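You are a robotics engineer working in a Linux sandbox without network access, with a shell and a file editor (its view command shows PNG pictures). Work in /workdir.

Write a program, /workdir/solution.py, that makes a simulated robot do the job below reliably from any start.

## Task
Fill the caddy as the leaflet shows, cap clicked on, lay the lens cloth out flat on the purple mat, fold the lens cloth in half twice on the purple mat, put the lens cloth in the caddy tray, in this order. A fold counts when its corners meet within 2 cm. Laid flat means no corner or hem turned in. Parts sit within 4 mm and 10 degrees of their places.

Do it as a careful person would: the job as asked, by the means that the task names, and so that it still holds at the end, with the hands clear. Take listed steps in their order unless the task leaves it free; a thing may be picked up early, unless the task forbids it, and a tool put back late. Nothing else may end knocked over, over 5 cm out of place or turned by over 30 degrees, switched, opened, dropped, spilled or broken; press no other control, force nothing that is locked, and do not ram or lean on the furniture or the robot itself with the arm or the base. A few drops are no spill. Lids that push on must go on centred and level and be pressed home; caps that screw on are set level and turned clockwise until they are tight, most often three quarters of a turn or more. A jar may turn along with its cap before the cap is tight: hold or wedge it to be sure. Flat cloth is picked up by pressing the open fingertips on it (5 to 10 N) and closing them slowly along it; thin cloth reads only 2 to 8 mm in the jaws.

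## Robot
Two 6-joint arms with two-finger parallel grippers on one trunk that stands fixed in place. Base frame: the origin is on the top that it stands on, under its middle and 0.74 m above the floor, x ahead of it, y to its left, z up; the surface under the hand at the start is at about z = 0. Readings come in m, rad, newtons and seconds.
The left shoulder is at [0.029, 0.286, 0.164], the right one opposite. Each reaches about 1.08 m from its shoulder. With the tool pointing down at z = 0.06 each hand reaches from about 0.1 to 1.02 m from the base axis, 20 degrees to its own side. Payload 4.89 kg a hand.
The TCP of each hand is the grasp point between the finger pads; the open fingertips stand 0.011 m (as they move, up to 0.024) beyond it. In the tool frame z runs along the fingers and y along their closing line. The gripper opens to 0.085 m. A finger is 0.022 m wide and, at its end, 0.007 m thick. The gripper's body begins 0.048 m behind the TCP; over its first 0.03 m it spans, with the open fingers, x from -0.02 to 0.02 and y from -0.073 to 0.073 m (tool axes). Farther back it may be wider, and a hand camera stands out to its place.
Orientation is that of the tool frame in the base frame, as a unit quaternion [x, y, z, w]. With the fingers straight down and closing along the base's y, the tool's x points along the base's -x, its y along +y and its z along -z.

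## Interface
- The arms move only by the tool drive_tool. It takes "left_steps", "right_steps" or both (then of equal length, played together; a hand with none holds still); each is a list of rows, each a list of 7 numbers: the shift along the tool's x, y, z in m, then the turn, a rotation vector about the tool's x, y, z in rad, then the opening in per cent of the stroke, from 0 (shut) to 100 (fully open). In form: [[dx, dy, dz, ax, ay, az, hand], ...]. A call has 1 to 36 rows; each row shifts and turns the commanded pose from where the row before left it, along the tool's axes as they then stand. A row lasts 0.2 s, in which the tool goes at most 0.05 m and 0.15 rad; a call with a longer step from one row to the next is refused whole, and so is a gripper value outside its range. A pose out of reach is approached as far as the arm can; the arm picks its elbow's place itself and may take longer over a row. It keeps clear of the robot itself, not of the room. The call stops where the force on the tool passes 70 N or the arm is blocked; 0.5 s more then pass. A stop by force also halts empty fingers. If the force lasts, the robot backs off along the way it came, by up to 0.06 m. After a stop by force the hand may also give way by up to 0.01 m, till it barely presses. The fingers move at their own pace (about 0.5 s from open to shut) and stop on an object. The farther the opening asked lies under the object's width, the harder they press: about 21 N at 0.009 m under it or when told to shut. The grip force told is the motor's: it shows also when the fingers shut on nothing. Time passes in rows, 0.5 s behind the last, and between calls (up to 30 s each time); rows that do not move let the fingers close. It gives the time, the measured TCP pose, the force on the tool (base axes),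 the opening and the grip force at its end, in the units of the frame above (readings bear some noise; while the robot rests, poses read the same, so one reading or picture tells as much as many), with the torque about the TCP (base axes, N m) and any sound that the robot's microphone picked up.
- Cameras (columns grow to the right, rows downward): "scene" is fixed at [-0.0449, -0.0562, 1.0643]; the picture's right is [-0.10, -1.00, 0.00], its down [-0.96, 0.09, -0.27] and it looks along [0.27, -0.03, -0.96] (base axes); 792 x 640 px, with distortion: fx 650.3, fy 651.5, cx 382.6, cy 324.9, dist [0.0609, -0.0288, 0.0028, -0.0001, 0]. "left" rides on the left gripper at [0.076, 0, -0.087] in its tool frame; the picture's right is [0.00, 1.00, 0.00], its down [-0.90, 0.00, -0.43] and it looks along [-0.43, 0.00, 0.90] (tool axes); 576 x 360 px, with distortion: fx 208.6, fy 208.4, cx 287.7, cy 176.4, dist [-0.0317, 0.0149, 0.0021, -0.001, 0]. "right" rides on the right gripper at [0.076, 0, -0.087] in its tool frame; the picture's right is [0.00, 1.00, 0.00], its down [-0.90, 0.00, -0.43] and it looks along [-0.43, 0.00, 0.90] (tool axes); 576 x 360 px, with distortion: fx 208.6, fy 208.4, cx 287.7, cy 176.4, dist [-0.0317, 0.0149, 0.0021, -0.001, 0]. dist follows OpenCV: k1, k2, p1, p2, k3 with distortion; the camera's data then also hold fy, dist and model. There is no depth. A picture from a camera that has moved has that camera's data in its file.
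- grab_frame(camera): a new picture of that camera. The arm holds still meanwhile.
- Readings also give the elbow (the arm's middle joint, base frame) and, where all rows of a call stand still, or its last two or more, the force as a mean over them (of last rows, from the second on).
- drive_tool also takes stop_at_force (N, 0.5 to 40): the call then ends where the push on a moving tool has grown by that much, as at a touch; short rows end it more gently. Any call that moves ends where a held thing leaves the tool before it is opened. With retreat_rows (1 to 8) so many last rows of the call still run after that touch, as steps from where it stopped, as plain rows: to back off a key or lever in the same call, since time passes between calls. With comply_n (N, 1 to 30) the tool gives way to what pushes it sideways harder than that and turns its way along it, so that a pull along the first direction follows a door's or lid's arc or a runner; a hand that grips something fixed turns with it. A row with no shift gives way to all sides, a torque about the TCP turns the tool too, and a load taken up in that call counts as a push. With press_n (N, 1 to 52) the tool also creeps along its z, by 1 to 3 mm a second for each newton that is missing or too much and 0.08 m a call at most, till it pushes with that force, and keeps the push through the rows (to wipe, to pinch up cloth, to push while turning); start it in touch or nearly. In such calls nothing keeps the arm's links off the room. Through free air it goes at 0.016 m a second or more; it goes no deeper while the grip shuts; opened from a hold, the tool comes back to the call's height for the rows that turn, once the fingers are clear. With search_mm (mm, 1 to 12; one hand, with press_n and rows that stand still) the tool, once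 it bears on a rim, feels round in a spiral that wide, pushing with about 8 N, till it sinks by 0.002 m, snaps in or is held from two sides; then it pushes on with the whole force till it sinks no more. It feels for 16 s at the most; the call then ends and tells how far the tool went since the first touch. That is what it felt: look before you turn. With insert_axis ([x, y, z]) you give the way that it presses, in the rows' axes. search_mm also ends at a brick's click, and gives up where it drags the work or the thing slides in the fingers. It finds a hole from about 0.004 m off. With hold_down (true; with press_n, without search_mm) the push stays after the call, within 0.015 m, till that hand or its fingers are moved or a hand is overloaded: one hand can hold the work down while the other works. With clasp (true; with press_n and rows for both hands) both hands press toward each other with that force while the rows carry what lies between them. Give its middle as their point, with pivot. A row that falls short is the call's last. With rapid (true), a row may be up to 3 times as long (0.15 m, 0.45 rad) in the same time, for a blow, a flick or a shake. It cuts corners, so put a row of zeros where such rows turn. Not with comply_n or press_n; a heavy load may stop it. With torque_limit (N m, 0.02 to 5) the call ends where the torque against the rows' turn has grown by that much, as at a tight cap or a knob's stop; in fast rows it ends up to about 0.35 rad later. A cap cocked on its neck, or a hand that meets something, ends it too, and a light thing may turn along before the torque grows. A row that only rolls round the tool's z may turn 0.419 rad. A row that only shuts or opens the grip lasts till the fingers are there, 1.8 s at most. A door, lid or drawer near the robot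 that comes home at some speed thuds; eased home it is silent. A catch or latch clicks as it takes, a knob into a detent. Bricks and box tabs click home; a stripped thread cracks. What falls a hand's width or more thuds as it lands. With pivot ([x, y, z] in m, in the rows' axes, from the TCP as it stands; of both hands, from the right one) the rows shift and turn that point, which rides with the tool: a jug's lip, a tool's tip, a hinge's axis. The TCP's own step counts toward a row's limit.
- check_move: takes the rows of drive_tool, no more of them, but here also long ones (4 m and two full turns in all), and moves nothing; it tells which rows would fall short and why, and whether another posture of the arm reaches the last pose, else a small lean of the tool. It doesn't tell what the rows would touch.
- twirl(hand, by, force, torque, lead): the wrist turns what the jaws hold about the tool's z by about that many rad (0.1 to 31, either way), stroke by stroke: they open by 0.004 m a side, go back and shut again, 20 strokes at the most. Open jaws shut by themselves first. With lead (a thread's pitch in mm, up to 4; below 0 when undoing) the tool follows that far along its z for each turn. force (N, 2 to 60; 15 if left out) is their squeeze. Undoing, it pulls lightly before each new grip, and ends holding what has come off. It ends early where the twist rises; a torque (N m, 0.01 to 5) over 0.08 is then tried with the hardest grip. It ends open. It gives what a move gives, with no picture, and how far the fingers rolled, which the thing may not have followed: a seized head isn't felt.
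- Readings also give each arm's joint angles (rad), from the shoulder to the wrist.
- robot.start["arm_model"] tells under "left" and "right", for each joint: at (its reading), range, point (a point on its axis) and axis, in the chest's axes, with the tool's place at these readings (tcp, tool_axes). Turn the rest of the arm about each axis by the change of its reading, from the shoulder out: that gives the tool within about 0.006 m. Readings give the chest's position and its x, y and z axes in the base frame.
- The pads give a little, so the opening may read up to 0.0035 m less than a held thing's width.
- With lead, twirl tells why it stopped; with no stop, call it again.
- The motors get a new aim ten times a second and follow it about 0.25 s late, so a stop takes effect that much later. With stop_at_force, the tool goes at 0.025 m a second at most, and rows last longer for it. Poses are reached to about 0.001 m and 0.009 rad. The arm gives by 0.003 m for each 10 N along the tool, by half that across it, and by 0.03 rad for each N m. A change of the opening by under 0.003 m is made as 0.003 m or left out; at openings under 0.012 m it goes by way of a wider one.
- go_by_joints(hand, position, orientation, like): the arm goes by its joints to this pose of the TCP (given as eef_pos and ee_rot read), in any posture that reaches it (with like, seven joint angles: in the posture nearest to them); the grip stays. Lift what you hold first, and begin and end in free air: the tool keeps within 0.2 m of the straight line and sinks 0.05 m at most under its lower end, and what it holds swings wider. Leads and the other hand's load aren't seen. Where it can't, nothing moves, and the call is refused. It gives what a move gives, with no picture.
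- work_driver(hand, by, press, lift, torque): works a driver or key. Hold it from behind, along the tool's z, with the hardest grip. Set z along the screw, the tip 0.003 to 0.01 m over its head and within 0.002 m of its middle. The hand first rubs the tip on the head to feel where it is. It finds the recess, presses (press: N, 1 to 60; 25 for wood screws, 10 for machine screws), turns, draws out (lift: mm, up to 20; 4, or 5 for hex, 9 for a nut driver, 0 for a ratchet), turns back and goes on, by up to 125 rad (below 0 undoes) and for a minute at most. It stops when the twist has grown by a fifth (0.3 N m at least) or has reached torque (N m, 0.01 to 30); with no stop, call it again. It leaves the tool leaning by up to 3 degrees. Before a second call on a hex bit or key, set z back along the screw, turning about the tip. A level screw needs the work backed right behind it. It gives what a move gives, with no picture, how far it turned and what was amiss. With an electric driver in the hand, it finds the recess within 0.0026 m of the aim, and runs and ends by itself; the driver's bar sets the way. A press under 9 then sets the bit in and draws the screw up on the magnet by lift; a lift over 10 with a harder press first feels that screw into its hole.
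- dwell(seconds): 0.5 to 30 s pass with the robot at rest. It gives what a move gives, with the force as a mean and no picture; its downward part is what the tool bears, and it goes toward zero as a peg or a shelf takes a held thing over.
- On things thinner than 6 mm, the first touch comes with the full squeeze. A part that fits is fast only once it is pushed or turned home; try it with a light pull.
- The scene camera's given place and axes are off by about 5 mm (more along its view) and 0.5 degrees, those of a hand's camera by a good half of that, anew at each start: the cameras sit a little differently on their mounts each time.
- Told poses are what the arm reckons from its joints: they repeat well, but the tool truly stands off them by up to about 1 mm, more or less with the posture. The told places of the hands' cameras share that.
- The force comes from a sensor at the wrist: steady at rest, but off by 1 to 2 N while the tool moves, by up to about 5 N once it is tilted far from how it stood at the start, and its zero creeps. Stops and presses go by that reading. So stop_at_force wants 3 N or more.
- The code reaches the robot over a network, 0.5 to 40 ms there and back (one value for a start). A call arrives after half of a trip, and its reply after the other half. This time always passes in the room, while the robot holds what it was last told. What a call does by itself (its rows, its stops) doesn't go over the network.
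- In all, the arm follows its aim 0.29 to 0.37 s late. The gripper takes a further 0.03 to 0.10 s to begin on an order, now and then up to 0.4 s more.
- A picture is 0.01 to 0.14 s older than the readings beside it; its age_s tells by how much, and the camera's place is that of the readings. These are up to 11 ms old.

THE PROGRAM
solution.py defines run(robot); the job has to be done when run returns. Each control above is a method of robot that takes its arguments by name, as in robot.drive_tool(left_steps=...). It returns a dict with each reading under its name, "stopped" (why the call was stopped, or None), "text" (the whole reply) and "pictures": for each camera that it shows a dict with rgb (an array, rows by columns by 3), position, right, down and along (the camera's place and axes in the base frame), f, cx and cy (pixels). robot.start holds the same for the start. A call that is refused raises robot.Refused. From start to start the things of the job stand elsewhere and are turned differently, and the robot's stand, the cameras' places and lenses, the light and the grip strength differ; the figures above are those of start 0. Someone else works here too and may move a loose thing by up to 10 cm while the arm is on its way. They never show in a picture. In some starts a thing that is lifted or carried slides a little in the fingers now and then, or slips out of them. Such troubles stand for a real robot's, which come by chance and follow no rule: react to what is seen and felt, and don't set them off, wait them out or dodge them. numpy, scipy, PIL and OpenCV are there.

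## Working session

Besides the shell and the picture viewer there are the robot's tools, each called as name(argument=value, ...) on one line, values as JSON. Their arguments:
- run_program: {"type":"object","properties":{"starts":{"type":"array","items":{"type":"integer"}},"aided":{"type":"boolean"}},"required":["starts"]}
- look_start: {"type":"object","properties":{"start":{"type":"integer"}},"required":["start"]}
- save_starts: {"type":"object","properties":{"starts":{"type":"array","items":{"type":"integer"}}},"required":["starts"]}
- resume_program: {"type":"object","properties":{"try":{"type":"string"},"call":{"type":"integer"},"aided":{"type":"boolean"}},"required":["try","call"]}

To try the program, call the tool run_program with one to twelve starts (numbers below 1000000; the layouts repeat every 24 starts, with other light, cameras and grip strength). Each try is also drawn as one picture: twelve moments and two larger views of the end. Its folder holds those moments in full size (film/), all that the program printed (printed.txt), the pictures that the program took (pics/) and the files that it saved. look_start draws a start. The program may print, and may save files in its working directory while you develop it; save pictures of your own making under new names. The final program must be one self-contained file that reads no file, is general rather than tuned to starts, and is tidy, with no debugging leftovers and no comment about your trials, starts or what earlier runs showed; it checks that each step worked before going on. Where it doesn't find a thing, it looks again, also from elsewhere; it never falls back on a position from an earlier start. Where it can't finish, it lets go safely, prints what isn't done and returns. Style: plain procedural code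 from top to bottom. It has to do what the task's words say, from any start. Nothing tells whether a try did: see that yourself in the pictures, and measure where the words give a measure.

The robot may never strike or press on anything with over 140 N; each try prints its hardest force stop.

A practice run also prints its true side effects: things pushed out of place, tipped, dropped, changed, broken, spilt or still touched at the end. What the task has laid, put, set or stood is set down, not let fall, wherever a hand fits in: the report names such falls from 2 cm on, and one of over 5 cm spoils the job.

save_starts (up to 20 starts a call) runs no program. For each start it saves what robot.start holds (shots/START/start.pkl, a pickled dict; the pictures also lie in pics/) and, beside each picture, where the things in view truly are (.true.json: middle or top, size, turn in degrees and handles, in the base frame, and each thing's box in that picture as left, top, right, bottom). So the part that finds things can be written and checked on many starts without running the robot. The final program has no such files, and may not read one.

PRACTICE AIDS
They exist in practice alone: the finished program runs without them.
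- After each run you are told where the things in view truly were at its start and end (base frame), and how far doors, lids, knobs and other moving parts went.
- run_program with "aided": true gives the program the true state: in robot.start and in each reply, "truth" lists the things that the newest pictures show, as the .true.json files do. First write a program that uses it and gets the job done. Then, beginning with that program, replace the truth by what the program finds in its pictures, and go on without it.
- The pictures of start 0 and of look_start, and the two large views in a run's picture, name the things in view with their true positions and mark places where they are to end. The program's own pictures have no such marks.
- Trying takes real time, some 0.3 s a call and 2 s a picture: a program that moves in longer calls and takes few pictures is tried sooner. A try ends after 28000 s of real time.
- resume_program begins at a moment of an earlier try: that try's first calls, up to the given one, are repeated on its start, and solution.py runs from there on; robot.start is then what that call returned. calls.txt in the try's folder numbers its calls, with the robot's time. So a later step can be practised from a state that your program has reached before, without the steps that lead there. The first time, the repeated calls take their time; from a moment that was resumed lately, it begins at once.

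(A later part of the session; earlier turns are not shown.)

View /workdir/view/a.png

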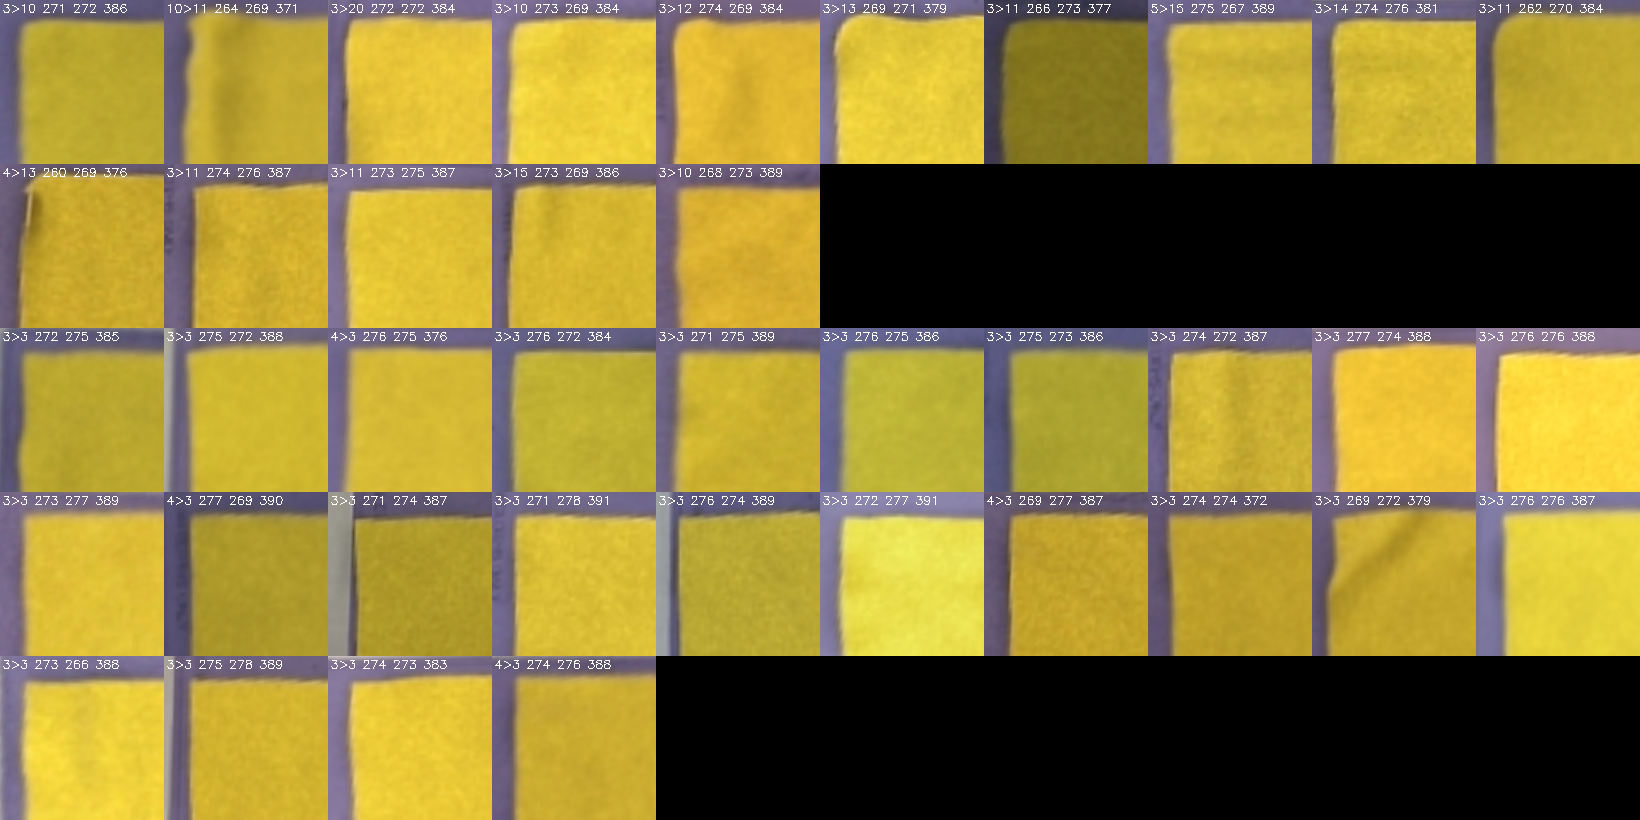

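```bash
cd /workdir; ls; wc -l src/*.py; cat src/cloth.py
```

```text
__pycache__
build.sh
c2.py
cad.py
crop.py
dev.py
exp_base.py
exp_drop.py
exp_full.py
exp_head.py
exp_head2.py
f1.py
folds.py
folds2.py
folds3.py
hang.py
hk.py
hk2.py
hk3.py
hk4.py
hk5.py
hk6.py
lay.py
lefts.py
lint.py
lv.py
mont.py
multi.sh
pics
plan.py
release.py
release_v1.py
runs
seq.py
shots
skims.py
solution.py
spans.py
src
src_bak_0330
src_bak_0450
src_v1
st.py
start0
sub.py
tray.py
view
   47 src/cam.py
  466 src/cloth.py
   60 src/dbg.py
   47 src/exp.py
  210 src/find.py
  217 src/fold.py
    5 src/head.py
   24 src/main.py
  258 src/motion.py
  349 src/parts.py
  178 src/room.py
  119 src/see.py
 1980 total
# ---------------------------------------------------------------- seeing the cloth

SIDE_SEEN = 0.266       # between neighbouring corners of the flat cloth's outline, which rounds them a little
DIAGONAL_SEEN = 0.376
FLAT_AREA = 0.0725
STEP = 0.002            # spacing of the points of an outline


def cloth_outline(pic, z=0.004):
    """The cloth's outline in plan, anticlockwise and evenly spaced, or None."""
    grid = plan_grid(on_mat(-0.08, 0.0), (0.42, 0.5), 0.001)
    mask = largest(from_above(pic, cv2.GaussianBlur(yellow(pic), (0, 0), 0.7), grid, z) > 0.5)
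    if mask.sum() < 2000:
        return None
    line = ndimage.gaussian_filter1d(outline_of(mask, grid), 1.5, axis=0, mode="wrap")
    line = line if area_of(line) > 0 else line[::-1]
    run = np.append(0, np.cumsum(np.linalg.norm(np.diff(line, axis=0, append=line[:1]), axis=1)))
    even = np.arange(0, run[-1], STEP)
    return np.stack([np.interp(even, run[:-1], line[:, k], period=run[-1]) for k in (0, 1)], -1)


def area_of(line):
    following = np.roll(line, -1, 0)
    return float(np.sum(line[:, 0] * following[:, 1] - line[:, 1] * following[:, 0]) / 2)


def tips_of(line):
    """The outline's convex corners: their indices and inner angles."""
    back, ahead = (np.roll(line, k * 15, 0) - np.roll(line, k * 3, 0) for k in (1, -1))
    angle = (np.arctan2(back[:, 1], back[:, 0]) - np.arctan2(ahead[:, 1], ahead[:, 0])) % (2 * np.pi)
    a, b = np.roll(line, 10, 0) - line, np.roll(line, -10, 0) - line
    sharp = (np.arctan2(a[:, 1], a[:, 0]) - np.arctan2(b[:, 1], b[:, 0])) % (2 * np.pi)
    peaks = np.flatnonzero((sharp == ndimage.minimum_filter1d(sharp, 21, mode="wrap")) & (sharp < 2.6))
    return {i: angle[i] for i in peaks}


def corners_of(line):
    """The corners of a box-like outline: near right, far right, far left, near left."""
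    turn = wrap(4 * np.radians(cv2.minAreaRect(line.astype(np.float32))[2])) / 4
    return np.array([line[np.argmax(line @ way(turn + k))] for k in np.radians([-135, -45, 45, 135])])


def inside(line, points):
    contour = line.astype(np.float32)
    return np.array([cv2.pointPolygonTest(contour, (float(x), float(y)), False) > 0 for x, y in points])


def crossing(line, a, b):
    """Where the straight line from a to b meets the outline at its two ends."""
    u = unit(b - a)
    s = (line[np.abs((line - a) @ across(u)) < 0.015] - a) @ u
    return [a + u * np.median(s[half]) for half in (s < np.mean(s), s >= np.mean(s))]


def spans_of(line, corners, shares):
    """The outline's widths from the side between the first two corners to the opposite one, at these shares of its length."""
    first, second, third, fourth = corners
    return [dist(*crossing(line, first + t * (second - first), fourth + t * (third - fourth))) for t in shares]


def stand_by(hand):
    return pose([*on_mat(0.08, 0.38 * SIDE[hand]), 0.3], -1.57 if hand == "left" else 0.0)


def raised(hand, z):
    return at_height(here(hand), max(z, here(hand)[2]))


def view_from(stand):
    """A picture by the right hand, the left one standing by; arms that hinder each other part sideways first."""
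    for _ in range(3):
        drive({"left": [raised("left", 0.16), stand_by("left"), stand_by("left")],
               "right": [raised("right", 0.16), at_height(stand, max(0.16, stand[2])), stand]}, grip=STROKE)
        if dist(here("right")[:3], stand[:3]) < 0.02:
            break
        for h in HANDS:
            q = here(h)
            go(h, pose(q[:3] + at(0.03 * unit(q[:2] - here(OTHER[h])[:2]) + [0.0, 0.05 * SIDE[h]], 0.02), q[3]))
    return look("right")


def view_cloth():
    """The cloth's outline as seen from above the mat."""
    S["tag"] = "view_cloth"
    S["above"] = view_from(pose([*on_mat(-0.01, 0.0), 0.36], 0.0))
    debug_view(cloth_outline(S["above"]))
    return cloth_outline(S["above"])


def find_heap():
    """The cloth's outline from close above it, wherever on the table it lies."""
    park("left")
    for dx, dy, z, heading in ((-0.1, 0.17, 0.25, 2.3), (0.0, 0.0, 0.36, 0.0), (0.1, 0.25, 0.36, 0.0), (0.1, -0.25, 0.36, 0.0)):
        travel("right", pose([*on_mat(dx, dy), z], heading), 0.2, grip=STROKE)
        line = cloth_outline(look("right"), 0.012)
        if line is None:
            continue
        for heading in (2.6, 1.6, 0.0):
            above = pose([*(line.mean(0) + [0.06, -0.01] if heading else line.mean(0) + [0.03, 0.0]), 0.2], heading)
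            if not shortfall({"right": route_to("right", above, 0.2)}):
                travel("right", above, 0.2)
                closer = cloth_outline(look("right"), 0.012)
                return line if closer is None else closer
        return line
    raise Trouble("the lens cloth was not found")


# ---------------------------------------------------------------- holding the cloth

TOUCH = 0.026           # height of the TCP when the shut fingertips touch the mat
PINCH = 0.04            # opening from which the fingers gather a ridge of cloth


def has_cloth(hand):
    return width(hand) > 0.0008


def clears(q, opening):
    """Whether the hand at this pose clears the caddy's rim and the parts."""
    fingers = placed(q[[0, 1, 3]], list(product((-0.015, 0.015), np.linspace(-1, 1, 9) * (opening / 2 + 0.016))))
    return hand_clearance(q, opening) > 0.006 and not np.any(within(S["caddy"], CADDY_SIZE, fingers) & ~over_tray(fingers))


def has_room(q, opening):
    """Whether the hand at this pose is clear, with its camera over the mat."""
    return clears(q, opening) and over_mat(q[:2] - 0.1 * way(q[3]), -0.05)


def approach(goals):
    return {h: [raised(h, 0.14), at_height(q, 0.14), q] for h, q in goals.items()}


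def come_over(goals, opening):
    drive({h: route[:2] for h, route in approach(goals).items()}, grip=opening)


def press_down(hands, newtons=6):
    """Let the fingertips sink till they bear on what is under them."""
    for _ in range(3):
        still(hands, {h: [S["grip"][h]] * 4 for h in hands}, press_n=newtons)
        if all(force(h)[2] > newtons / 2 for h in hands):
            return


def pinch(goals, opening=PINCH, tries=3):
    """Press the open fingertips on the cloth and shut them; a hand that stays empty tries again, wider."""
    for _ in range(tries):
        hands = list(goals)
        drive({h: [at_height(q, q[2] + 0.03), at_height(q, q[2] + 0.004)] for h, q in goals.items()}, grip=opening)
        press_down(hands)
        still(hands, [0.0] * 2, press_n=6)
        drive({h: [shifted(h, [0, 0, 0.02])] for h in hands}, hold=1)
        say("pinch")
        goals = {h: q for h, q in goals.items() if not has_cloth(h)}
        if not goals:
            return True
        opening += 0.008
    return False


def release(hands):
    """Open the fingers and rise."""
    still(hands, [0.03] * 2)
    drive({h: [shifted(h, [0, 0, 0.008])] for h in hands})
    drive({h: [shifted(h, [0, 0, 0.03]), at_height(here(h), 0.14)] for h in hands}, grip=0.04)


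def move_pair(*stands, **options):
    """Lead both hands through the stands; if the cloth leaves one of them, they still go on to the last."""
    reply = drive({h: [stand[h] for stand in stands] for h in HANDS}, **options)
    if "left the tool" in (reply["stopped"] or "") and "stop_at_force" not in options:
        reply = drive({h: [stands[-1][h]] for h in HANDS}, **options)
    return reply


def lift_off():
    move_pair({h: shifted(h, [0, 0, 0.008]) for h in HANDS}, {h: shifted(h, [0, 0, 0.05]) for h in HANDS})


def play(tracks, openings, **options):
    """Lead the hands through their poses, one to a row, while the fingers follow the openings."""
    S["grip"].update({h: openings[-1] for h in tracks})
    return note(S["robot"].drive_tool(**{h + "_steps": rows_between(h, t, openings) for h, t in tracks.items()}, **options))


def on_fingertip(point, heading, inward, lean, opening, offset):
    """The pose, fingers leaning inward, that has this point at the fingertips, offset inward from their middle."""
    q = pose(point, heading, lean * inward)
    q[:3] -= offset * np.append(np.cos(lean) * inward, np.sin(lean)) + (0.024 - 1.5 * opening ** 2) * axes_of(q)[:, 2]
    return q


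def on_outer_finger(point, heading, inward, lean, opening):
    return on_fingertip(point, heading, inward, lean, opening, -opening / 2 - 0.007)


def good_footing(line, xy, heading, opening):
    """Whether both fingertips come down on the cloth, and on one level: the mat's edge is a step."""
    fingertip = np.array(list(product((-0.009, -0.003, 0.003, 0.009), (opening / 2, opening / 2 + 0.005))))
    marks = [placed(np.array([*xy, heading]), side * fingertip) for side in (-1, 1)]
    return (all(inside(line, mark).mean() >= 0.6 for mark in marks)
            and all(len({over_mat(mark, margin).any() for mark in marks}) == 1 for margin in (-0.003, 0.003)))


def beside_tip(line, tip, sense):
    """A pinch on the edge that leaves this tip in the given sense, as near to the tip as there is footing."""
    for run in range(14, 40, 2):
        a, b = (line[(tip + sense * k) % len(line)] for k in (run - 11, run + 13))
        inward = sense * across(unit(b - a))
        for depth in (0.007, 0.012):
            spot = (a + b) / 2 + depth * inward
            if good_footing(line, spot, angle_of(inward), PINCH):
                return pose([*spot, TOUCH], angle_of(-inward))
    return None


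def flipped(q, half_turns):
    return q + np.array([0, 0, 0, np.pi * half_turns, 0, 0])


# ---------------------------------------------------------------- laying the cloth flat

def draw_tail(pinches):
    """Take the cloth at the first of these pinches that the hand can reach, let it hang, and draw it out over the mat."""
    for q in pinches:
        if abs(roll_of("right", q)) < ROLL_RANGE - 0.1 and clears(q, PINCH) and not shortfall({"right": route_to("right", q, 0.14)}):
            break
    else:
        return False
    travel("right", at_height(q, 0.14), grip=PINCH)
    if not pinch({"right": q}, tries=2):
        S["missed"].append(q[:2])
        release(["right"])
        return False
    go("right", at_height(here("right"), 0.44))
    go("right", pose([*on_mat(0.0, 0.24), 0.44], 0.0), hold=2)
    go("right", pose([*on_mat(-0.03, -0.13), TOUCH + 0.008], 0.0), step=0.035)
    release(["right"])
    travel("left", stand_by("left"), 0.3)
    S["trail"], S["missed"] = np.array([0.0, 1.0]), []
    return True


def draw_out():
    """Draw the heap out by a pinch beside one of its tips or, failing that, near its middle."""
    for _ in range(6):
        line = find_heap()
        pinches = [(angle, beside_tip(line, tip, sense)) for tip, angle in tips_of(line).items() for sense in (1, -1)]
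        pinches += [(6.0, pose([*(line.mean(0) + 0.02 * way(heading)), TOUCH], heading)) for heading in np.arange(4) * np.pi / 4]
        options = [(angle - 8 * q[0] + 3 * missed_before(q[:2]), flipped(q, k))
                   for angle, q in pinches if q is not None for k in (0, 1)]
        if draw_tail(q for _, q in sorted(options, key=lambda option: option[0])):
            return
    raise Trouble("the lens cloth could not be picked up")


def unfold():
    """Open the folded cloth by drawing it out by the corner of its top layer alone."""
    line = view_cloth()
    park("left")
    if line is None or not draw_tail([pose([*(corners_of(line)[2] - [0.036, 0.046]), TOUCH + 0.004], 0.0)]):
        draw_out()


def edge_options(line):
    """Pairs of the outline's tips, best first: the more they look like the ends of one hem, the better."""
    tips, options = tips_of(line), []
    for i, first in tips.items():
        for j, second in tips.items():
            length = dist(line[i], line[j])
            arc = np.roll(line, -i, 0)[:(j - i) % len(line) + 1]
            if not 0.17 < length < 0.31 or len(arc) * STEP > 1.6 * length:
                continue
            bulge = np.abs((arc - line[i]) @ across(unit(line[i] - line[j]))).max()
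            behind = sorted((line @ S["trail"]).max() - line[[i, j]] @ S["trail"])
            options.append((abs(SIDE_SEEN - length) / 0.02 + bulge / 0.012 + (abs(first - 1.57) + abs(second - 1.57)) / 0.5
                            + behind[0] / 0.015 + behind[1] / 0.15, i, j))
    return sorted(options)


def plan_spread(line):
    """Pinches for both hands at the ends of an edge, and the sense in which to lay the cloth; or None."""
    plans = []
    for cost, i, j in edge_options(line)[:6]:
        ends = [beside_tip(line, i, 1), beside_tip(line, j, -1)]
        if any(q is None for q in ends) or dist(ends[0][:2], ends[1][:2]) < 0.14:
            continue
        for order, sense in ((ends, -1), (ends[::-1], 1)):
            turn = wrap(angle_of(order[0][:2] - order[1][:2]) - np.pi / 2)
            for flips in ((0, 0), (0, 1), (1, 0), (1, 1)):
                goals = {h: flipped(q, k) for h, q, k in zip(HANDS, order, flips)}
                laid = {h: pose([*on_mat(0.12 * sense, 0.02 + 0.11 * SIDE[h]), TOUCH], q[3] - turn) for h, q in goals.items()}
                roll = max(max(abs(roll_of(h, q) - t * turn) for t in (0, 1)) for h, q in goals.items())
                if (abs(turn) < 1.9 and roll < ROLL_RANGE - 0.15 and wrist_gap(goals) > ARM_GAP
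                        and all(clears(q, PINCH) for q in [*goals.values(), *laid.values()])):
                    plans.append((cost + 0.3 * (abs(turn) + sum(flips) + sense) + 3 * sum(missed_before(q[:2]) for q in ends)
                                  + sum(not has_room(q, PINCH) for q in [*goals.values(), *laid.values()]), goals, sense))
    for cost, goals, sense in sorted(plans, key=lambda plan: plan[0])[:16]:
        if not shortfall(approach(goals)):
            log("plan %.1f" % cost, sense)
            return goals, sense
    return None


def stroke_apart():
    """Open the fingers on the mat so that the outer ones stroke the held corners out flat."""
    press_down(HANDS, 3)
    openings = [0.012, 0.012, *np.linspace(0.016, 0.056, 11), *[0.056] * 4]
    strokes = [0.012, 0.013, *np.linspace(0.018, 0.062, 11), *np.linspace(0.065, 0.074, 4)]
    tracks = {}
    for h in HANDS:
        q, inward = here(h), -SIDE[h] * way(S["mat"][2] + np.pi / 2)
        tracks[h] = [on_outer_finger(at(q[:2] - stroke * inward, q[2] - 0.024), q[3], inward, 0.0, opening)
                     for stroke, opening in zip(strokes, openings)]
    play(tracks, openings[:1] + openings[:-1], press_n=6)
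    say("stroked")
    lift_off()


def spread(goals, sense):
    """Lift the cloth by the ends of an edge, draw it taut, and lay it down trailing over the mat."""
    come_over(goals, PINCH)
    if not pinch(goals):
        S["missed"] += [q[:2] for h, q in goals.items() if not has_cloth(h)]
        drive({h: [shifted(h, [0, 0, -0.015])] for h in HANDS})
        return release(HANDS)
    a, b = here("left")[:2], here("right")[:2]
    span, turn = dist(a, b), wrap(angle_of(a - b) - np.pi / 2)
    headings = {h: here(h)[3] - turn for h in HANDS}

    def stand(middle, z, span, turn=S["mat"][2]):
        return {h: pose([*(middle + SIDE[h] * span / 2 * way(np.pi / 2 + turn)), z], headings[h] + turn) for h in HANDS}

    start, over = on_mat(-0.16 * sense, 0.02), ((a + b) / 2 + on_mat(0.0, 0.02)) / 2
    move_pair(stand(over, 0.2, span, turn * 0.8), stand((over + start) / 2, 0.33, span - 0.005, turn * 0.4),
              stand(start, 0.33, span - 0.01), hold=2)
    say("taut", move_pair(stand(start, 0.33, 0.4), step=0.004, stop_at_force=3.0))
    span = dist(here("left")[:2], here("right")[:2]) - 0.007 if all(has_cloth(h) for h in HANDS) else 0.2
    y = max(0.015, span / 2 - 0.11)
    end = on_mat(0.11 * sense, y)
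    move_pair(stand(start, 0.33, span))
    move_pair(stand(start, 0.28, span), stand(on_mat(0.06 * sense, y), 0.075, span), stand(end, 0.055, span), step=0.025)
    move_pair(stand(end, 0.047, span), stand(end, TOUCH + 0.003, max(span - 0.02, 0.14)), step=0.008)
    stroke_apart()
    S["trail"], S["missed"] = np.array([-sense, 0.0]), []


def draw_along(goals, shifts, newtons, step):
    """Press the fingertips on the cloth and draw them along it; tells whether the arms reach."""
    ends = {h: q + np.pad(shifts[h], (0, 4)) for h, q in goals.items()}
    if (min(wrist_gap(goals), wrist_gap(ends)) < ARM_GAP or not all(clears(q, 0.03) for q in [*goals.values(), *ends.values()])
            or shortfall({h: route + [ends[h]] for h, route in approach(goals).items()})):
        return False
    come_over(goals, 0.03)
    move_pair({h: at_height(q, q[2] + 0.003) for h, q in goals.items()})
    press_down(HANDS, newtons)
    move_pair({h: shifted(h, [*shifts[h], 0.0]) for h in HANDS}, step=step, press_n=newtons)
    lift_off()
    say("drawn")
    return True


def leaning_on(spot, heading, toward, lean):
    """The pose, fingers leaning toward that side, at which the lower corners of their tips touch the spot."""
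    return pose([*(spot + (0.011 * np.cos(lean) - 0.023 * np.sin(lean)) * toward), TOUCH + 0.002], heading, lean * toward)


def slides_for(line, length, earlier):
    """Ways to slide the cloth along the mat, best first: the direction, the two leading corners and their shifts."""
    c, slides = corners_of(line), []
    for k, limit in enumerate((0.15, 0.157, 0.17, 0.157)):
        ahead = way(S["mat"][2] + (k - 1) * np.pi / 2)
        first, second = np.roll(c, -k, 0)[:2]
        middle = (first + second) / 2
        aside = (middle - on_mat(0.0, 0.01)) @ across(ahead)
        room = min(length, limit - (middle - S["mat"][:2]) @ ahead)
        middle = middle + room * ahead + (np.clip(aside, -0.018, 0.018) - aside) * across(ahead)
        shifts = [middle - 0.139 * across(ahead) - first, middle + 0.139 * across(ahead) - second]
        spans = spans_of(line, np.roll(c, -k, 0), (0.15, 0.5, 0.85))
        if room > 0.012 and max(np.linalg.norm(shifts, axis=1)) < 0.13:
            repeats = sum(abs(ahead @ trail) for trail in earlier[-3:])
            slides.append((np.mean(spans) + min(spans) - 0.3 * room + 0.004 * repeats, ahead, [first, second], shifts))
    return [slide[1:] for slide in sorted(slides, key=lambda slide: slide[0])]


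def smooth(line, earlier):
    """Slide the cloth by two corners while drawing them apart, which unrolls its hems and irons out its ridges."""
    length = 0.028 if area_of(line) > 0.945 * FLAT_AREA else 0.07
    for ahead, corners, shifts in slides_for(line, length, earlier):
        heading = angle_of(across(ahead))
        heading += np.pi * (way(heading) @ [1.0, -1.0] < 0)
        outward = [-across(ahead), across(ahead)]
        spots = [onto_mat(corner - 0.027 * ahead - 0.02 * side, 0.026) for corner, side in zip(corners, outward)]
        for lean, ends in product((0.25, 0.12, 0.0), ((0, 1), (1, 0))):
            goals = {h: leaning_on(spots[k], heading, outward[k], lean) for h, k in zip(HANDS, ends)}
            if goals["left"][1] > goals["right"][1] - 0.1 and draw_along(goals, {h: shifts[k] for h, k in zip(HANDS, ends)}, 5, 0.01):
                log("smooth", np.round(ahead), lean, ends, np.round(1000 * np.array(shifts)).ravel())
                S["trail"] = -ahead
                return True
    return False


def lacks_of(c):
    """By how much each pair of corners lies closer together than on the flat cloth."""
    return [(DIAGONAL_SEEN if j == i + 2 else SIDE_SEEN) - dist(c[i], c[j]) for i in range(4) for j in range(i + 1, 4)]


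def bluntness(line, corner):
    """How far the outline stays from the point where the two hems at this corner would meet."""
    i = np.argmin(np.linalg.norm(line - corner, axis=1))
    hems = [line[(i + sense * np.arange(9, 26)) % len(line)] for sense in (1, -1)]
    normals = [np.linalg.svd(hem - hem.mean(0))[2][1] for hem in hems]
    point = np.linalg.lstsq(normals, [n @ hem.mean(0) for n, hem in zip(normals, hems)], rcond=None)[0]
    return np.linalg.norm(line - point, axis=1).min()


def lies_flat(line):
    c = corners_of(line)
    return (area_of(line) > 0.99 * FLAT_AREA and max(lacks_of(c)) < 0.007 and over_mat(c).all()
            and max(bluntness(line, corner) for corner in c) < 0.01)


def far_corner_heights(line):
    """How high the tips of the two far corners stand, from their shift between the view from above and a slanting one."""
    S["tag"] = "far"
    pic = view_from(pose([*on_mat(-0.02, 0.02), 0.17], 0.0, (0.55, 0.0)))
    slanted, c, heights = cloth_outline(pic), corners_of(line), []
    for k in (1, 2):
        tip = slanted[np.argmax(slanted @ (c[k] - c[k - 2]))]
        slants = [(c[k] - p["position"][:2]) / p["position"][2] for p in (S["above"], pic)]
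        change = slants[1] - slants[0]
        heights.append(0.004 + (tip - c[k]) @ change / (change @ change))
    say("far"); log("HEIGHTS", np.round(1000 * np.array(heights), 1))
    return np.array(heights)


def gains(shortages):
    """Whether smoothing is still worth while, by the share of the area that was missing after each stroke."""
    return shortages[-1] < 0.26 and len(shortages) < 12 and (len(shortages) < 5 or shortages[-1] < max(0.03, 0.75 * shortages[-5]))


def lay_flat():
    """Spread and smooth the cloth till its outline is the whole square and its far corners lie down; gives that outline."""
    shortages, trails, idle, bearable = [], [], 0, 0.0115
    for _ in range(80):
        line = view_cloth()
        if line is None or over_mat(line).mean() < 0.4 or idle > 2:
            draw_out()
            shortages, trails, idle = [], [], 0
            continue
        debug_time()
        shortages.append(1.0 - area_of(line) / FLAT_AREA)
        if lies_flat(line):
            heights = far_corner_heights(line)
            if heights.max() < bearable:
                return line
            bearable += 0.002
            S["trail"] = np.array([0.0, np.sign(heights[1] - heights[0])])      # take it up by the side with the curled corner
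        elif gains(shortages) and smooth(line, trails):
            trails.append(S["trail"])
            continue
        plan = plan_spread(line)
        if plan:
            spread(*plan)
        shortages, trails, idle = [], [], 3 if not plan else idle + 1 if S["missed"] else 0
    raise Trouble("the lens cloth could not be laid flat")
```

```bash
cd /workdir; cat src/fold.py; cat src/main.py; cat hk6.py
```

```text
# ---------------------------------------------------------------- folding

HALF = 0.137            # width of the cloth folded evenly, as it is seen from its open edge
STRIP = 0.009           # the lower layer is left this much longer, so that it can be pinched


def view_edge(spot, inward):
    """A slanting picture of the cloth's edge at this spot, from outside."""
    S["tag"] = S.get("tag") or "view_edge"
    return view_from(pose([*(spot + 0.045 * inward), 0.1], angle_of(inward), 0.3 * inward))


def hem_inset(pic, spot, inward):
    """How far inside the edge at this spot an upper layer's hem casts its line of shadow, or None."""
    depths, run = np.arange(-0.012, 0.06, 0.0005), np.arange(-0.024, 0.025, 0.002)
    r, g, _ = channels(pic, 0.5)
    mask, darkest, inset = yellow(pic), 0.08, None
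    for slope in np.arange(-0.2, 0.21, 0.05):
        grid = spot + (depths[:, None, None] + slope * run[:, None]) * inward + run[:, None] * across(inward)
        light = np.log(from_above(pic, r + g, grid, 0.004) + 1).mean(1)
        cloth = from_above(pic, mask, grid, 0.004).mean(1) > 0.5
        shadow = (ndimage.grey_closing(light, 11) - light) * (np.cumsum(cloth) > 4)
        if shadow.max() > darkest:
            darkest, inset = shadow.max(), depths[shadow.argmax()] - depths[cloth.argmax()]
    return inset


def carry_and_lay(crease, drag, sweep):
    """Lift the cloth by its fold line, let the hems brush the mat till all trail behind, and lay the line at that place."""
    held = {h: here(h) for h in HANDS}
    a, b = (q[:2] for q in held.values())
    turn = wrap(2 * (angle_of(across(drag)) - angle_of(a - b))) / 2
    spin = np.array([0, 0, turn])

    def stand(back, z):
        return {h: pose([*(crease - back * drag + placed(spin, q[:2] - (a + b) / 2)), z], q[3] + turn, placed(spin, q[4:]))
                for h, q in held.items()}

    move_pair({h: at_height(q, 0.17) for h, q in held.items()}, stand(sweep, 0.17), step=0.02, hold=2)
    say("hang")
    move_pair(stand(sweep - 0.03, 0.15), stand(sweep - 0.1, 0.13), step=0.03, hold=2)
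    move_pair(stand(sweep - 0.15, 0.11), step=0.015, hold=2)
    move_pair(stand(0.02, 0.05), stand(0.0, TOUCH + 0.005), step=0.015)
    say("laid")
    release(HANDS)
    S["trail"] = -drag


def fold_on(goals, opening, crease, drag, sweep):
    """Pinch both ends of a fold line and fold the cloth on it; tells whether both hands got hold."""
    come_over(goals, opening)
    if not pinch(goals, opening, 2):
        drive({h: [shifted(h, [0, 0, -0.015])] for h in HANDS})
        release(HANDS)
        return False
    say("held")
    carry_and_lay(crease, drag, sweep)
    return True


def first_fold(line):
    """Fold the flat cloth on the line between the middles of its side hems, the crease toward the robot."""
    c = corners_of(line)
    ends = dict(zip(("right", "left"), crossing(line, (c[0] + c[1]) / 2, (c[2] + c[3]) / 2)))
    u = unit(ends["left"] - ends["right"])
    goals = {h: pose([*(ends[h] - SIDE[h] * 0.011 * u), TOUCH], angle_of(-u)) for h in HANDS}
    return fold_on(goals, 0.036, on_mat(-0.075, 0.02), way(S["mat"][2] + np.pi), 0.21)


def set_strip():
    """Slide the upper layer till an even strip of the lower one shows at the open edge; gives the outline, or None."""
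    inward = way(S["mat"][2] + np.pi)
    edge = on_mat(0.055, 0.02)
    for _ in range(6):
        pic = view_edge(edge, inward)
        line = cloth_outline(pic)
        if line is None:
            return None
        c = corners_of(line)
        if not (0.25 < dist(c[1], c[2]) < 0.3 and 0.033 < area_of(line) < 0.046):
            return None
        edge, inward = (c[1] + c[2]) / 2, across(unit(c[2] - c[1]))
        sections = [crossing(line, spot, spot + inward) for spot in (edge + side * 0.075 * across(inward) for side in (1, -1))]
        strips = [hem_inset(pic, hem, inward) or (0.0 if dist(hem, crease) < HALF + 0.006 else 2 * (HALF - dist(hem, crease)))
                  for hem, crease in sections]
        log("strips", np.round(1000 * np.array(strips), 1), "widths", [round(1000 * dist(*s), 1) for s in sections]); say("strip")
        if abs(np.mean(strips) - STRIP) < 0.002 and abs(strips[0] - strips[1]) < 0.005:
            return line
        pulls = np.clip(STRIP - np.array(strips), -0.025, 0.025)
        spots = [crease - 0.04 * inward if np.mean(pulls) > 0 else hem + (strip + 0.025) * inward
                 for (hem, crease), strip in zip(sections, strips)]
        goals = {h: pose([*spot, TOUCH + 0.002], angle_of(-inward)) for h, spot in zip(("right", "left"), spots)}
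        if not draw_along(goals, {h: pull * inward for h, pull in zip(goals, pulls)}, 3, 0.004):
            return None
    return None


def second_fold(line):
    """Fold the doubled cloth across, held by its crease and by the lower layer's strip; the new crease toward the caddy."""
    above = view_cloth()
    if above is None:
        return False
    c = corners_of(above)
    inward = across(unit(c[2] - c[1]))
    spine = [np.mean(crossing(above, spot, spot + across(inward)), axis=0)
             for spot in (c[1] + c[2]) / 2 + np.arange(0.02, 0.12, 0.015)[:, None] * inward]
    hem, crease = crossing(line, np.mean(spine[:4], axis=0), np.mean(spine[3:], axis=0))
    log("spine", np.round(1000 * np.array(spine)[:, 1], 1), np.round(1000 * hem, 1), np.round(1000 * crease, 1))
    inward = unit(crease - hem)
    goals = {"left": leaning_on(hem, angle_of(inward), inward, 0.45),
             "right": leaning_on(crease - 0.01 * inward, angle_of(-inward), -inward, 0.2)}
    travel("right", at_height(goals["right"], 0.14), 0.14)
    return fold_on(goals, 0.036, on_mat(-0.02, -0.06), way(S["mat"][2] - np.pi / 2), 0.24)


def quartered(line, slack):
    """Whether the outline is a quarter of the flat cloth, as it is only when the layers cover each other."""
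    c = corners_of(line)
    spans = [span for k in (0, 1) for span in spans_of(line, np.roll(c, -k, 0), (0.2, 0.8))]
    log("spans", np.round(1000 * np.array(spans)))
    return 0.122 - slack < min(spans) and max(spans) < 0.1435 + slack


def folded_well(slack):
    """The outline of the cloth if its corners meet, judged by its size and by the top layer's hems; else None."""
    view_cloth()
    say("quarter"); log("SPREAD %.1f" % spread_of())
    line = cloth_outline(S["above"], 0.007)
    if line is None or not quartered(line, slack):
        return None
    corner, back, right = corners_of(line)[2], way(S["mat"][2] + np.pi), way(S["mat"][2] - np.pi / 2)
    for inward, along, most in ((back, right, 0.0147), (right, back, 0.013)):
        spot = corner + 0.028 * along
        S["tag"] = "side"
        inset = hem_inset(view_edge(spot, inward), spot, inward)
        log("inset", inset)
        if inset is not None and inset > most + slack:
            return None
    return line


# ---------------------------------------------------------------- into the tray

def scooping(edge, inward, heading, depth, opening, z=0.0025):
    """The pose, fingers leaning inward, that has the outer one's tip this far under the cloth's edge."""
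    return on_outer_finger(at(edge + depth * inward, z), heading, inward, 0.7, opening)


def scoop(hand, crease):
    """Slip one finger under the folded cloth's crease and shut the other on it, so that all layers are held."""
    travel(hand, scooping(*crease, -0.013, 0.02, 0.006), 0.12, grip=0.02)
    go(hand, scooping(*crease, -0.012, 0.02), scooping(*crease, 0.014, 0.02), step=0.006)
    openings = [0.02, 0.016, 0.012, 0.012]
    play({hand: [scooping(*crease, 0.014, opening) for opening in openings[1:]]}, openings[:-1])
    go(hand, scooping(*crease, 0.014, 0.006), grip=0.0, hold=1)
    go(hand, shifted(hand, [0, 0, 0.02]), hold=1)
    say("gripped")
    return has_cloth(hand)


def into_tray(line):
    """Draw the folded cloth by its last crease over the caddy's rim and into the tray; gives the hand that did, or None."""
    if not find_caddy(S["above"], 0.25):
        search_caddy()
    c = corners_of(line)
    edge, far = crossing(line, (c[0] + c[1]) / 2, (c[2] + c[3]) / 2)
    inward = unit(far - edge)
    for hand, flip in (("right", 0), ("right", 1), ("left", 1), ("left", 0)):
        crease = (edge, inward, angle_of(-across(inward)) + np.pi * flip)
        route = [pose([*(edge - 0.02 * inward), 0.06], crease[2])]
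        route += [pose([*placed(S["caddy"], TRAY + [0.0, y]), z], S["caddy"][2] + np.pi * flip)
                  for y, z in ((0.11, 0.075), (-0.05, 0.065), (-0.058, TOUCH + 0.008))]
        park(OTHER[hand])
        if not shortfall({hand: route_to(hand, scooping(*crease, -0.02, 0.02), 0.12) + route}):
            break
    else:
        raise Trouble("the caddy tray is out of reach")
    gripped = scoop(hand, crease)
    if gripped:
        go(hand, *route, step=0.012)
    release([hand])
    return hand if gripped else None


def in_tray(hand, slack):
    """Whether all of the cloth lies in the caddy's tray, still folded."""
    travel(hand, pose([*placed(S["caddy"], [0.03, 0.0]), 0.2], S["caddy"][2]), 0.2, grip=STROKE)
    S["tag"] = "in_tray"
    pic = look(hand)
    find_caddy(pic, 0.25)
    line = cloth_outline(pic, 0.012)
    say("tray"); log("SPREAD %.1f" % spread_of())
    return line is not None and over_tray(line, -0.003).all() and quartered(line, slack + 0.01)


def fold_and_stow(slack):
    """One attempt, from the cloth drawn out on the mat; tells whether it ended folded in the tray."""
    if not first_fold(lay_flat()):
        return False
    if (line := set_strip()) is not None and second_fold(line):
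        for _ in range(3):
            if (line := folded_well(slack)) is None:
                break
            if hand := into_tray(line):
                if in_tray(hand, slack):
                    return True
                draw_out()
                return False
    unfold()
    return False


def stow_cloth():
    """Lay the cloth flat, fold it twice and put it in the tray; a fold that comes out badly is begun anew."""
    draw_out()
    if not any(fold_and_stow(0.001 * max(0, attempt - 2)) for attempt in range(12)):
        raise Trouble("the lens cloth could not be folded and put in the tray")
# ---------------------------------------------------------------- the job

def withdraw():
    """Set down on the mat what the hands still hold, open them and raise them clear."""
    holding = [h for h in HANDS if S["grip"][h] == 0.0 and has_cloth(h)]
    if holding:
        over = {h: pose([*on_mat(0.05, 0.1 * SIDE[h]), CARRY], here(h)[3]) for h in holding}
        drive({h: [raised(h, CARRY), q, at_height(q, 0.12)] for h, q in over.items()})
        drive({h: [at_height(q, TOUCH)] for h, q in over.items()}, step=0.005, stop_at_force=3.0)
        still(holding, [0.05] * 2)
    drive({h: [raised(h, 0.25)] for h in HANDS})


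def run(robot):
    begin(robot)
    try:
        find_mat()
        fill_caddy()
        stow_cloth()
        print("The caddy is filled, and the lens cloth lies folded in its tray.")
    except (Trouble, robot.Refused) as trouble:
        undone = [f"the {name} in its place" for name in PARTS if name not in S["done"]]
        print(f"Stopped: {trouble}. Not done: {', '.join(undone + ['the lens cloth folded and in the tray'])}.")
    withdraw()
from dev import *
from folds import C,sp
import re
out=[]
for d in sorted(glob.glob('runs/0[3-7]*_start*')):
    if int(d[5:8])<39 or not os.path.exists(d+'/log.txt'): continue
    L=[l for l in open(d+'/log.txt') if l.startswith('[') and ' C ' in l]
    tags=[l[1:l.find(']')] for l in L]
    fs=sorted(glob.glob(d+'/v*.pkl')); fars=[i for i,f in enumerate(fs) if f.endswith('_far.pkl')]
    n=-1; flat=None
    for i,t in enumerate(tags):
        K=C(L[i])
        if t=='far': flat=K; n+=1
        if t=='strip' and tags[i-1].startswith('laid') and flat is not None and n<len(fars):
            near=np.argsort(flat[:,0])[:2]
            for k in near: out.append(dict(above=fs[fars[n]-1],far=fs[fars[n]],k=k,flat=flat,z=K[k,2],id=d[5:8]+'_'+d.split('start')[-1]))
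pickle.dump(out,open('/tmp/lc.pkl','wb')); print(len(out))
def crop(o):
    p,t,r=pickle.load(open(o['above'],'rb')); p=remounted(p,p['mount'])
    F=o['flat']/1000; k=o['k']; c=F[k,:2]; a,b=unit(F[(k+1)%4,:2]-c),unit(F[k-1,:2]-c)
    s=np.arange(-0.012,0.07,0.0005); g=c+s[:,None,None]*a+s[None,:,None]*b
    im=sample(p['rgb'],project(p,np.dstack([g,np.full(g.shape[:2],0.004)])))
    ret=[dist(F[k,:2],F[j%4,:2]) for j in (k+1,k-1,k+2)]
    cv2.putText(im,'%d>%d %d %d %d'%(o['flat'][k,2],o['z'],*[1000*x for x in ret]),(2,12),0,.4,(255,255,255)); return im
A=[o for o in out if o['z']>=10]; B=[o for o in out if o['z']<=3 and o['flat'][o['k'],2]<=4]
print(len(A),len(B))
show([crop(o) for o in A]+[np.zeros((5,5,3))]*((-len(A))%10)+[crop(o) for o in B[:30]],10)
```

```bash
cd /workdir; cat dev.py; cat src/cam.py; sed -n 1,119p src/see.py
```

```text
import pickle,glob,sys,os,json
for _f in ('motion','cam','see','room','find'): exec(open(f'src/{_f}.py').read())
def load(d,tag):
    return pickle.load(open(sorted(glob.glob(f'{d}/v*{tag}*.pkl'))[0],'rb'))
def tr(t,name):
    for x in t or []:
        if x['name']==name: return x
def runs(p): return sorted(glob.glob(f'runs/{p}_*'),key=lambda f:int(f.split('start')[-1].split('_')[0]))
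def show(ims,cols,name='view/a.png'):
    ims=list(ims); H=max(i.shape[0] for i in ims); W=max(i.shape[1] for i in ims)
    out=[]
    for i in ims:
        if i.ndim==2: i=np.dstack([i]*3)
        c=np.zeros((H,W,3),np.uint8); c[:i.shape[0],:i.shape[1]]=np.clip(i,0,255); out.append(c)
    while len(out)%cols: out.append(np.zeros((H,W,3),np.uint8))
    cv2.imwrite(name,np.vstack([np.hstack(out[i:i+cols]) for i in range(0,len(out),cols)])[:,:,::-1])
NM={'brush':'dust brush','tube':'swab tube','bottle':'mist bottle','cap':'mist bottle cap'}
def pics(d,tag=''):
    for f in sorted(glob.glob(f'{d}/v*{tag}*.pkl')):
        p,t,r=pickle.load(open(f,'rb'))
        yield os.path.basename(f)[1:-4],(remounted(p,p['mount']) if p.get('mount') is not None else p),t,r

# ---------------------------------------------------------------- cameras

def lens(pic):
    k = np.array([[pic["f"], 0, pic["cx"]], [0, pic.get("fy", pic["f"]), pic["cy"]], [0, 0, 1.0]])
    return k, np.asarray(pic.get("dist", np.zeros(5)), float)


def camera_axes(pic):
    return np.array([pic["right"], pic["down"], pic["along"]], float)


def project(pic, points):
    """Pixels of points in the base frame; far outside the picture for what the camera cannot see."""
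    k, (k1, k2, p1, p2, k3) = lens(pic)
    c = (np.asarray(points, float) - pic["position"]) @ camera_axes(pic).T
    depth = np.maximum(c[..., 2], 1e-6)
    x, y = c[..., 0] / depth, c[..., 1] / depth
    r2 = np.minimum(x * x + y * y, 4.0)
    radial = 1 + r2 * (k1 + r2 * (k2 + r2 * k3))
    u = k[0, 0] * (x * radial + 2 * p1 * x * y + p2 * (r2 + 2 * x * x)) + k[0, 2]
    v = k[1, 1] * (y * radial + p1 * (r2 + 2 * y * y) + 2 * p2 * x * y) + k[1, 2]
    return np.where((r2 < 4.0)[..., None], np.stack([u, v], -1), -1e4)


def rays(pic, pixels):
    k, d = lens(pic)
    pixels = np.asarray(pixels, float).reshape(-1, 1, 2)
    n = cv2.undistortPoints(pixels, k, d).reshape(-1, 2) if len(pixels) else np.zeros((0, 2))
    return np.c_[n, np.ones(len(n))] @ camera_axes(pic)


def sample(image, pixels, outside=0.0):
    uv = np.asarray(pixels, np.float32)
    return cv2.remap(image, uv[..., 0], uv[..., 1], cv2.INTER_LINEAR, borderValue=(outside,) * 4)


def plan_grid(middle, half, cell):
    xs = np.arange(-half[0], half[0], cell) + middle[0]
    ys = np.arange(-half[1], half[1], cell) + middle[1]
    return np.stack(np.meshgrid(xs, ys, indexing="ij"), -1)


def from_above(pic, image, grid, z):
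    """The image as it falls on the level z, at the places of the grid."""
    return sample(image, project(pic, np.dstack([grid, np.full(grid.shape[:2], z)])))

def remounted(pic, mount):
    """The picture with its camera's place and axes corrected by a shift and a turn in the camera's axes."""
    axes = camera_axes(pic)
    right, down, along = Rotation.from_rotvec(mount[3:]).as_matrix().T @ axes
    return {**pic, "position": np.asarray(pic["position"]) + mount[:3] @ axes,
            "right": right, "down": down, "along": along}


def in_sight(pixels):
    """Which pixels of a hand camera lie in the picture and beside the open fingers."""
    u, v = np.abs(pixels[..., 0] - 288), pixels[..., 1]
    limit = np.where(u < 50, 280, 194 + 0.5 * np.maximum(0, u - 100))
    return (u < 284) & (v > 3) & (v < limit)


# ---------------------------------------------------------------- colours

def channels(pic, blur=0.8):
    return cv2.split(cv2.GaussianBlur(pic["rgb"] * pic.get("gain", np.ones(3, np.float32)), (0, 0), blur) + 4)


def grey_gain(pic):
    """The gain of each channel that makes the bare table grey."""
    c = pic["rgb"][:200].reshape(-1, 3).astype(np.float32) + 1
    pale = (c.max(1) < 1.5 * c.min(1)) & (c[:, 1] > 0.97 * np.sqrt(c[:, 0] * c[:, 2])) & (c[:, 1] > 70)
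    return np.median(c[pale, 1:2] / c[pale], axis=0) if pale.any() else np.ones(3, np.float32)


def purple(pic):
    r, g, b = channels(pic)
    return ((g < 0.9 * np.sqrt(r * b)) & (b > 1.05 * r) & (r > 0.88 * g) & (g > 35)).astype(np.float32)


def teal(pic):
    r, g, b = channels(pic)
    return ((r < 0.75 * g) & (b > 0.9 * g) & (b < 1.3 * g) & (g > 30)).astype(np.float32)


def yellow(pic):
    r, g, b = channels(pic)
    return ((b < 0.48 * np.minimum(r, 1.15 * g)) & (g > 35) & (g > 0.76 * r)).astype(np.float32)


def green(pic):
    r, g, b = channels(pic, 0.6)
    return np.clip((g / np.maximum(r, b) - 1.06) / 0.2, 0, 1) * (g > 30)


def blue(pic):
    """Blue, but for the blend that shows where the caddy meets the mat."""
    r, g, b = channels(pic, 0.6)
    blend = ndimage.maximum_filter(purple(pic), 5) * ndimage.maximum_filter(teal(pic), 5) * (b < 2 * r)
    return np.clip((b / r - 1.16) / 0.4, 0, 1) * (g > r + 0.12 * (b - r)) * (g < r + 0.65 * (b - r)) * (b > 30) * (1 - blend)


def largest(mask):
    labels, count = ndimage.label(mask)
    return labels == 1 + np.argmax(np.bincount(labels.ravel())[1:]) if count else mask


def outline_of(mask, grid):
    contours = cv2.findContours(mask.astype(np.uint8), cv2.RETR_EXTERNAL, cv2.CHAIN_APPROX_NONE)[0]
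    c = max(contours, key=len)[:, 0]
    return grid[c[:, 1], c[:, 0]]


# ---------------------------------------------------------------- fitting edges

def placed(place, points):
    """Points given in a thing's own axes, in the base frame; place is x, y and turn."""
    u = way(place[2])
    points = np.asarray(points, float)
    return place[:2] + points[..., :1] * u + points[..., 1:2] * across(u)


def within(place, size, points, margin=0.0):
    """Whether the points lie inside the rectangle at this place, by at least the margin."""
    own = placed(np.array([0, 0, -place[2]]), np.asarray(points) - place[:2])
    return np.all(np.abs(own) < np.asarray(size) / 2 - margin, axis=-1)


def box_edge(middle, size, margin, gap):
    """Points on a rectangle's sides, with their outward normals."""
    points, normals = [], []
    for axis in (0, 1):
        run = np.arange(margin - size[1 - axis] / 2, size[1 - axis] / 2 - margin + 1e-9, gap)
        for sign in (-1, 1):
            n = np.eye(2)[axis] * sign
            points.append(middle + n * size[axis] / 2 + run[:, None] * np.eye(2)[1 - axis])
            normals.append(np.tile(n, (len(run), 1)))
    return np.vstack(points), np.vstack(normals)


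def ring_edge(middle, diameter):
    normals = way(np.linspace(0, 2 * np.pi, 24, endpoint=False)).T
    return middle + normals * diameter / 2, normals


def edge_pixels(pic, image, points, normals, z, reach):
    """Where the image falls most steeply along each normal, and whether that is a clear edge."""
    steps = np.linspace(-reach, reach, 41)
    line = points[:, None] + steps[:, None] * normals[:, None]
    level = np.broadcast_to(np.reshape(z, (-1, 1)), line.shape[:2])
    pixels = project(pic, np.dstack([line, level]))
    fall = -ndimage.gaussian_filter1d(sample(image, pixels), 1.5, axis=1, order=1, mode="nearest")
    peak = fall.max(1)
    weight = np.maximum(fall - 0.6 * peak[:, None], 0) * (np.abs(np.arange(41) - fall.argmax(1)[:, None]) < 8)
    offset = (weight @ steps) / np.maximum(weight.sum(1), 1e-9)
    seen = in_sight(pixels).all(1)
    clear = seen & (np.abs(offset) < 0.8 * reach) & (peak > 0.3 * np.percentile(np.append(peak[seen], 0), 75))
    return project(pic, np.c_[points + offset[:, None] * normals, level[:, 0]]), clear


def edge_misses(pic, pixels, points, normals, z):
    """How far, in pixels, the seen edge lies from the model's."""
    r = rays(pic, pixels)
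    depth = (z - pic["position"][2]) / r[:, 2]
    hits = pic["position"][:2] + r[:, :2] * depth[:, None]
    return ((hits - points) * normals).sum(1) * pic["f"] / depth
```

```bash
cd /workdir; time python3 hk6.py
```

```text
128
15 24
real	0m1.391s
user	0m1.304s
sys	0m0.239s
```

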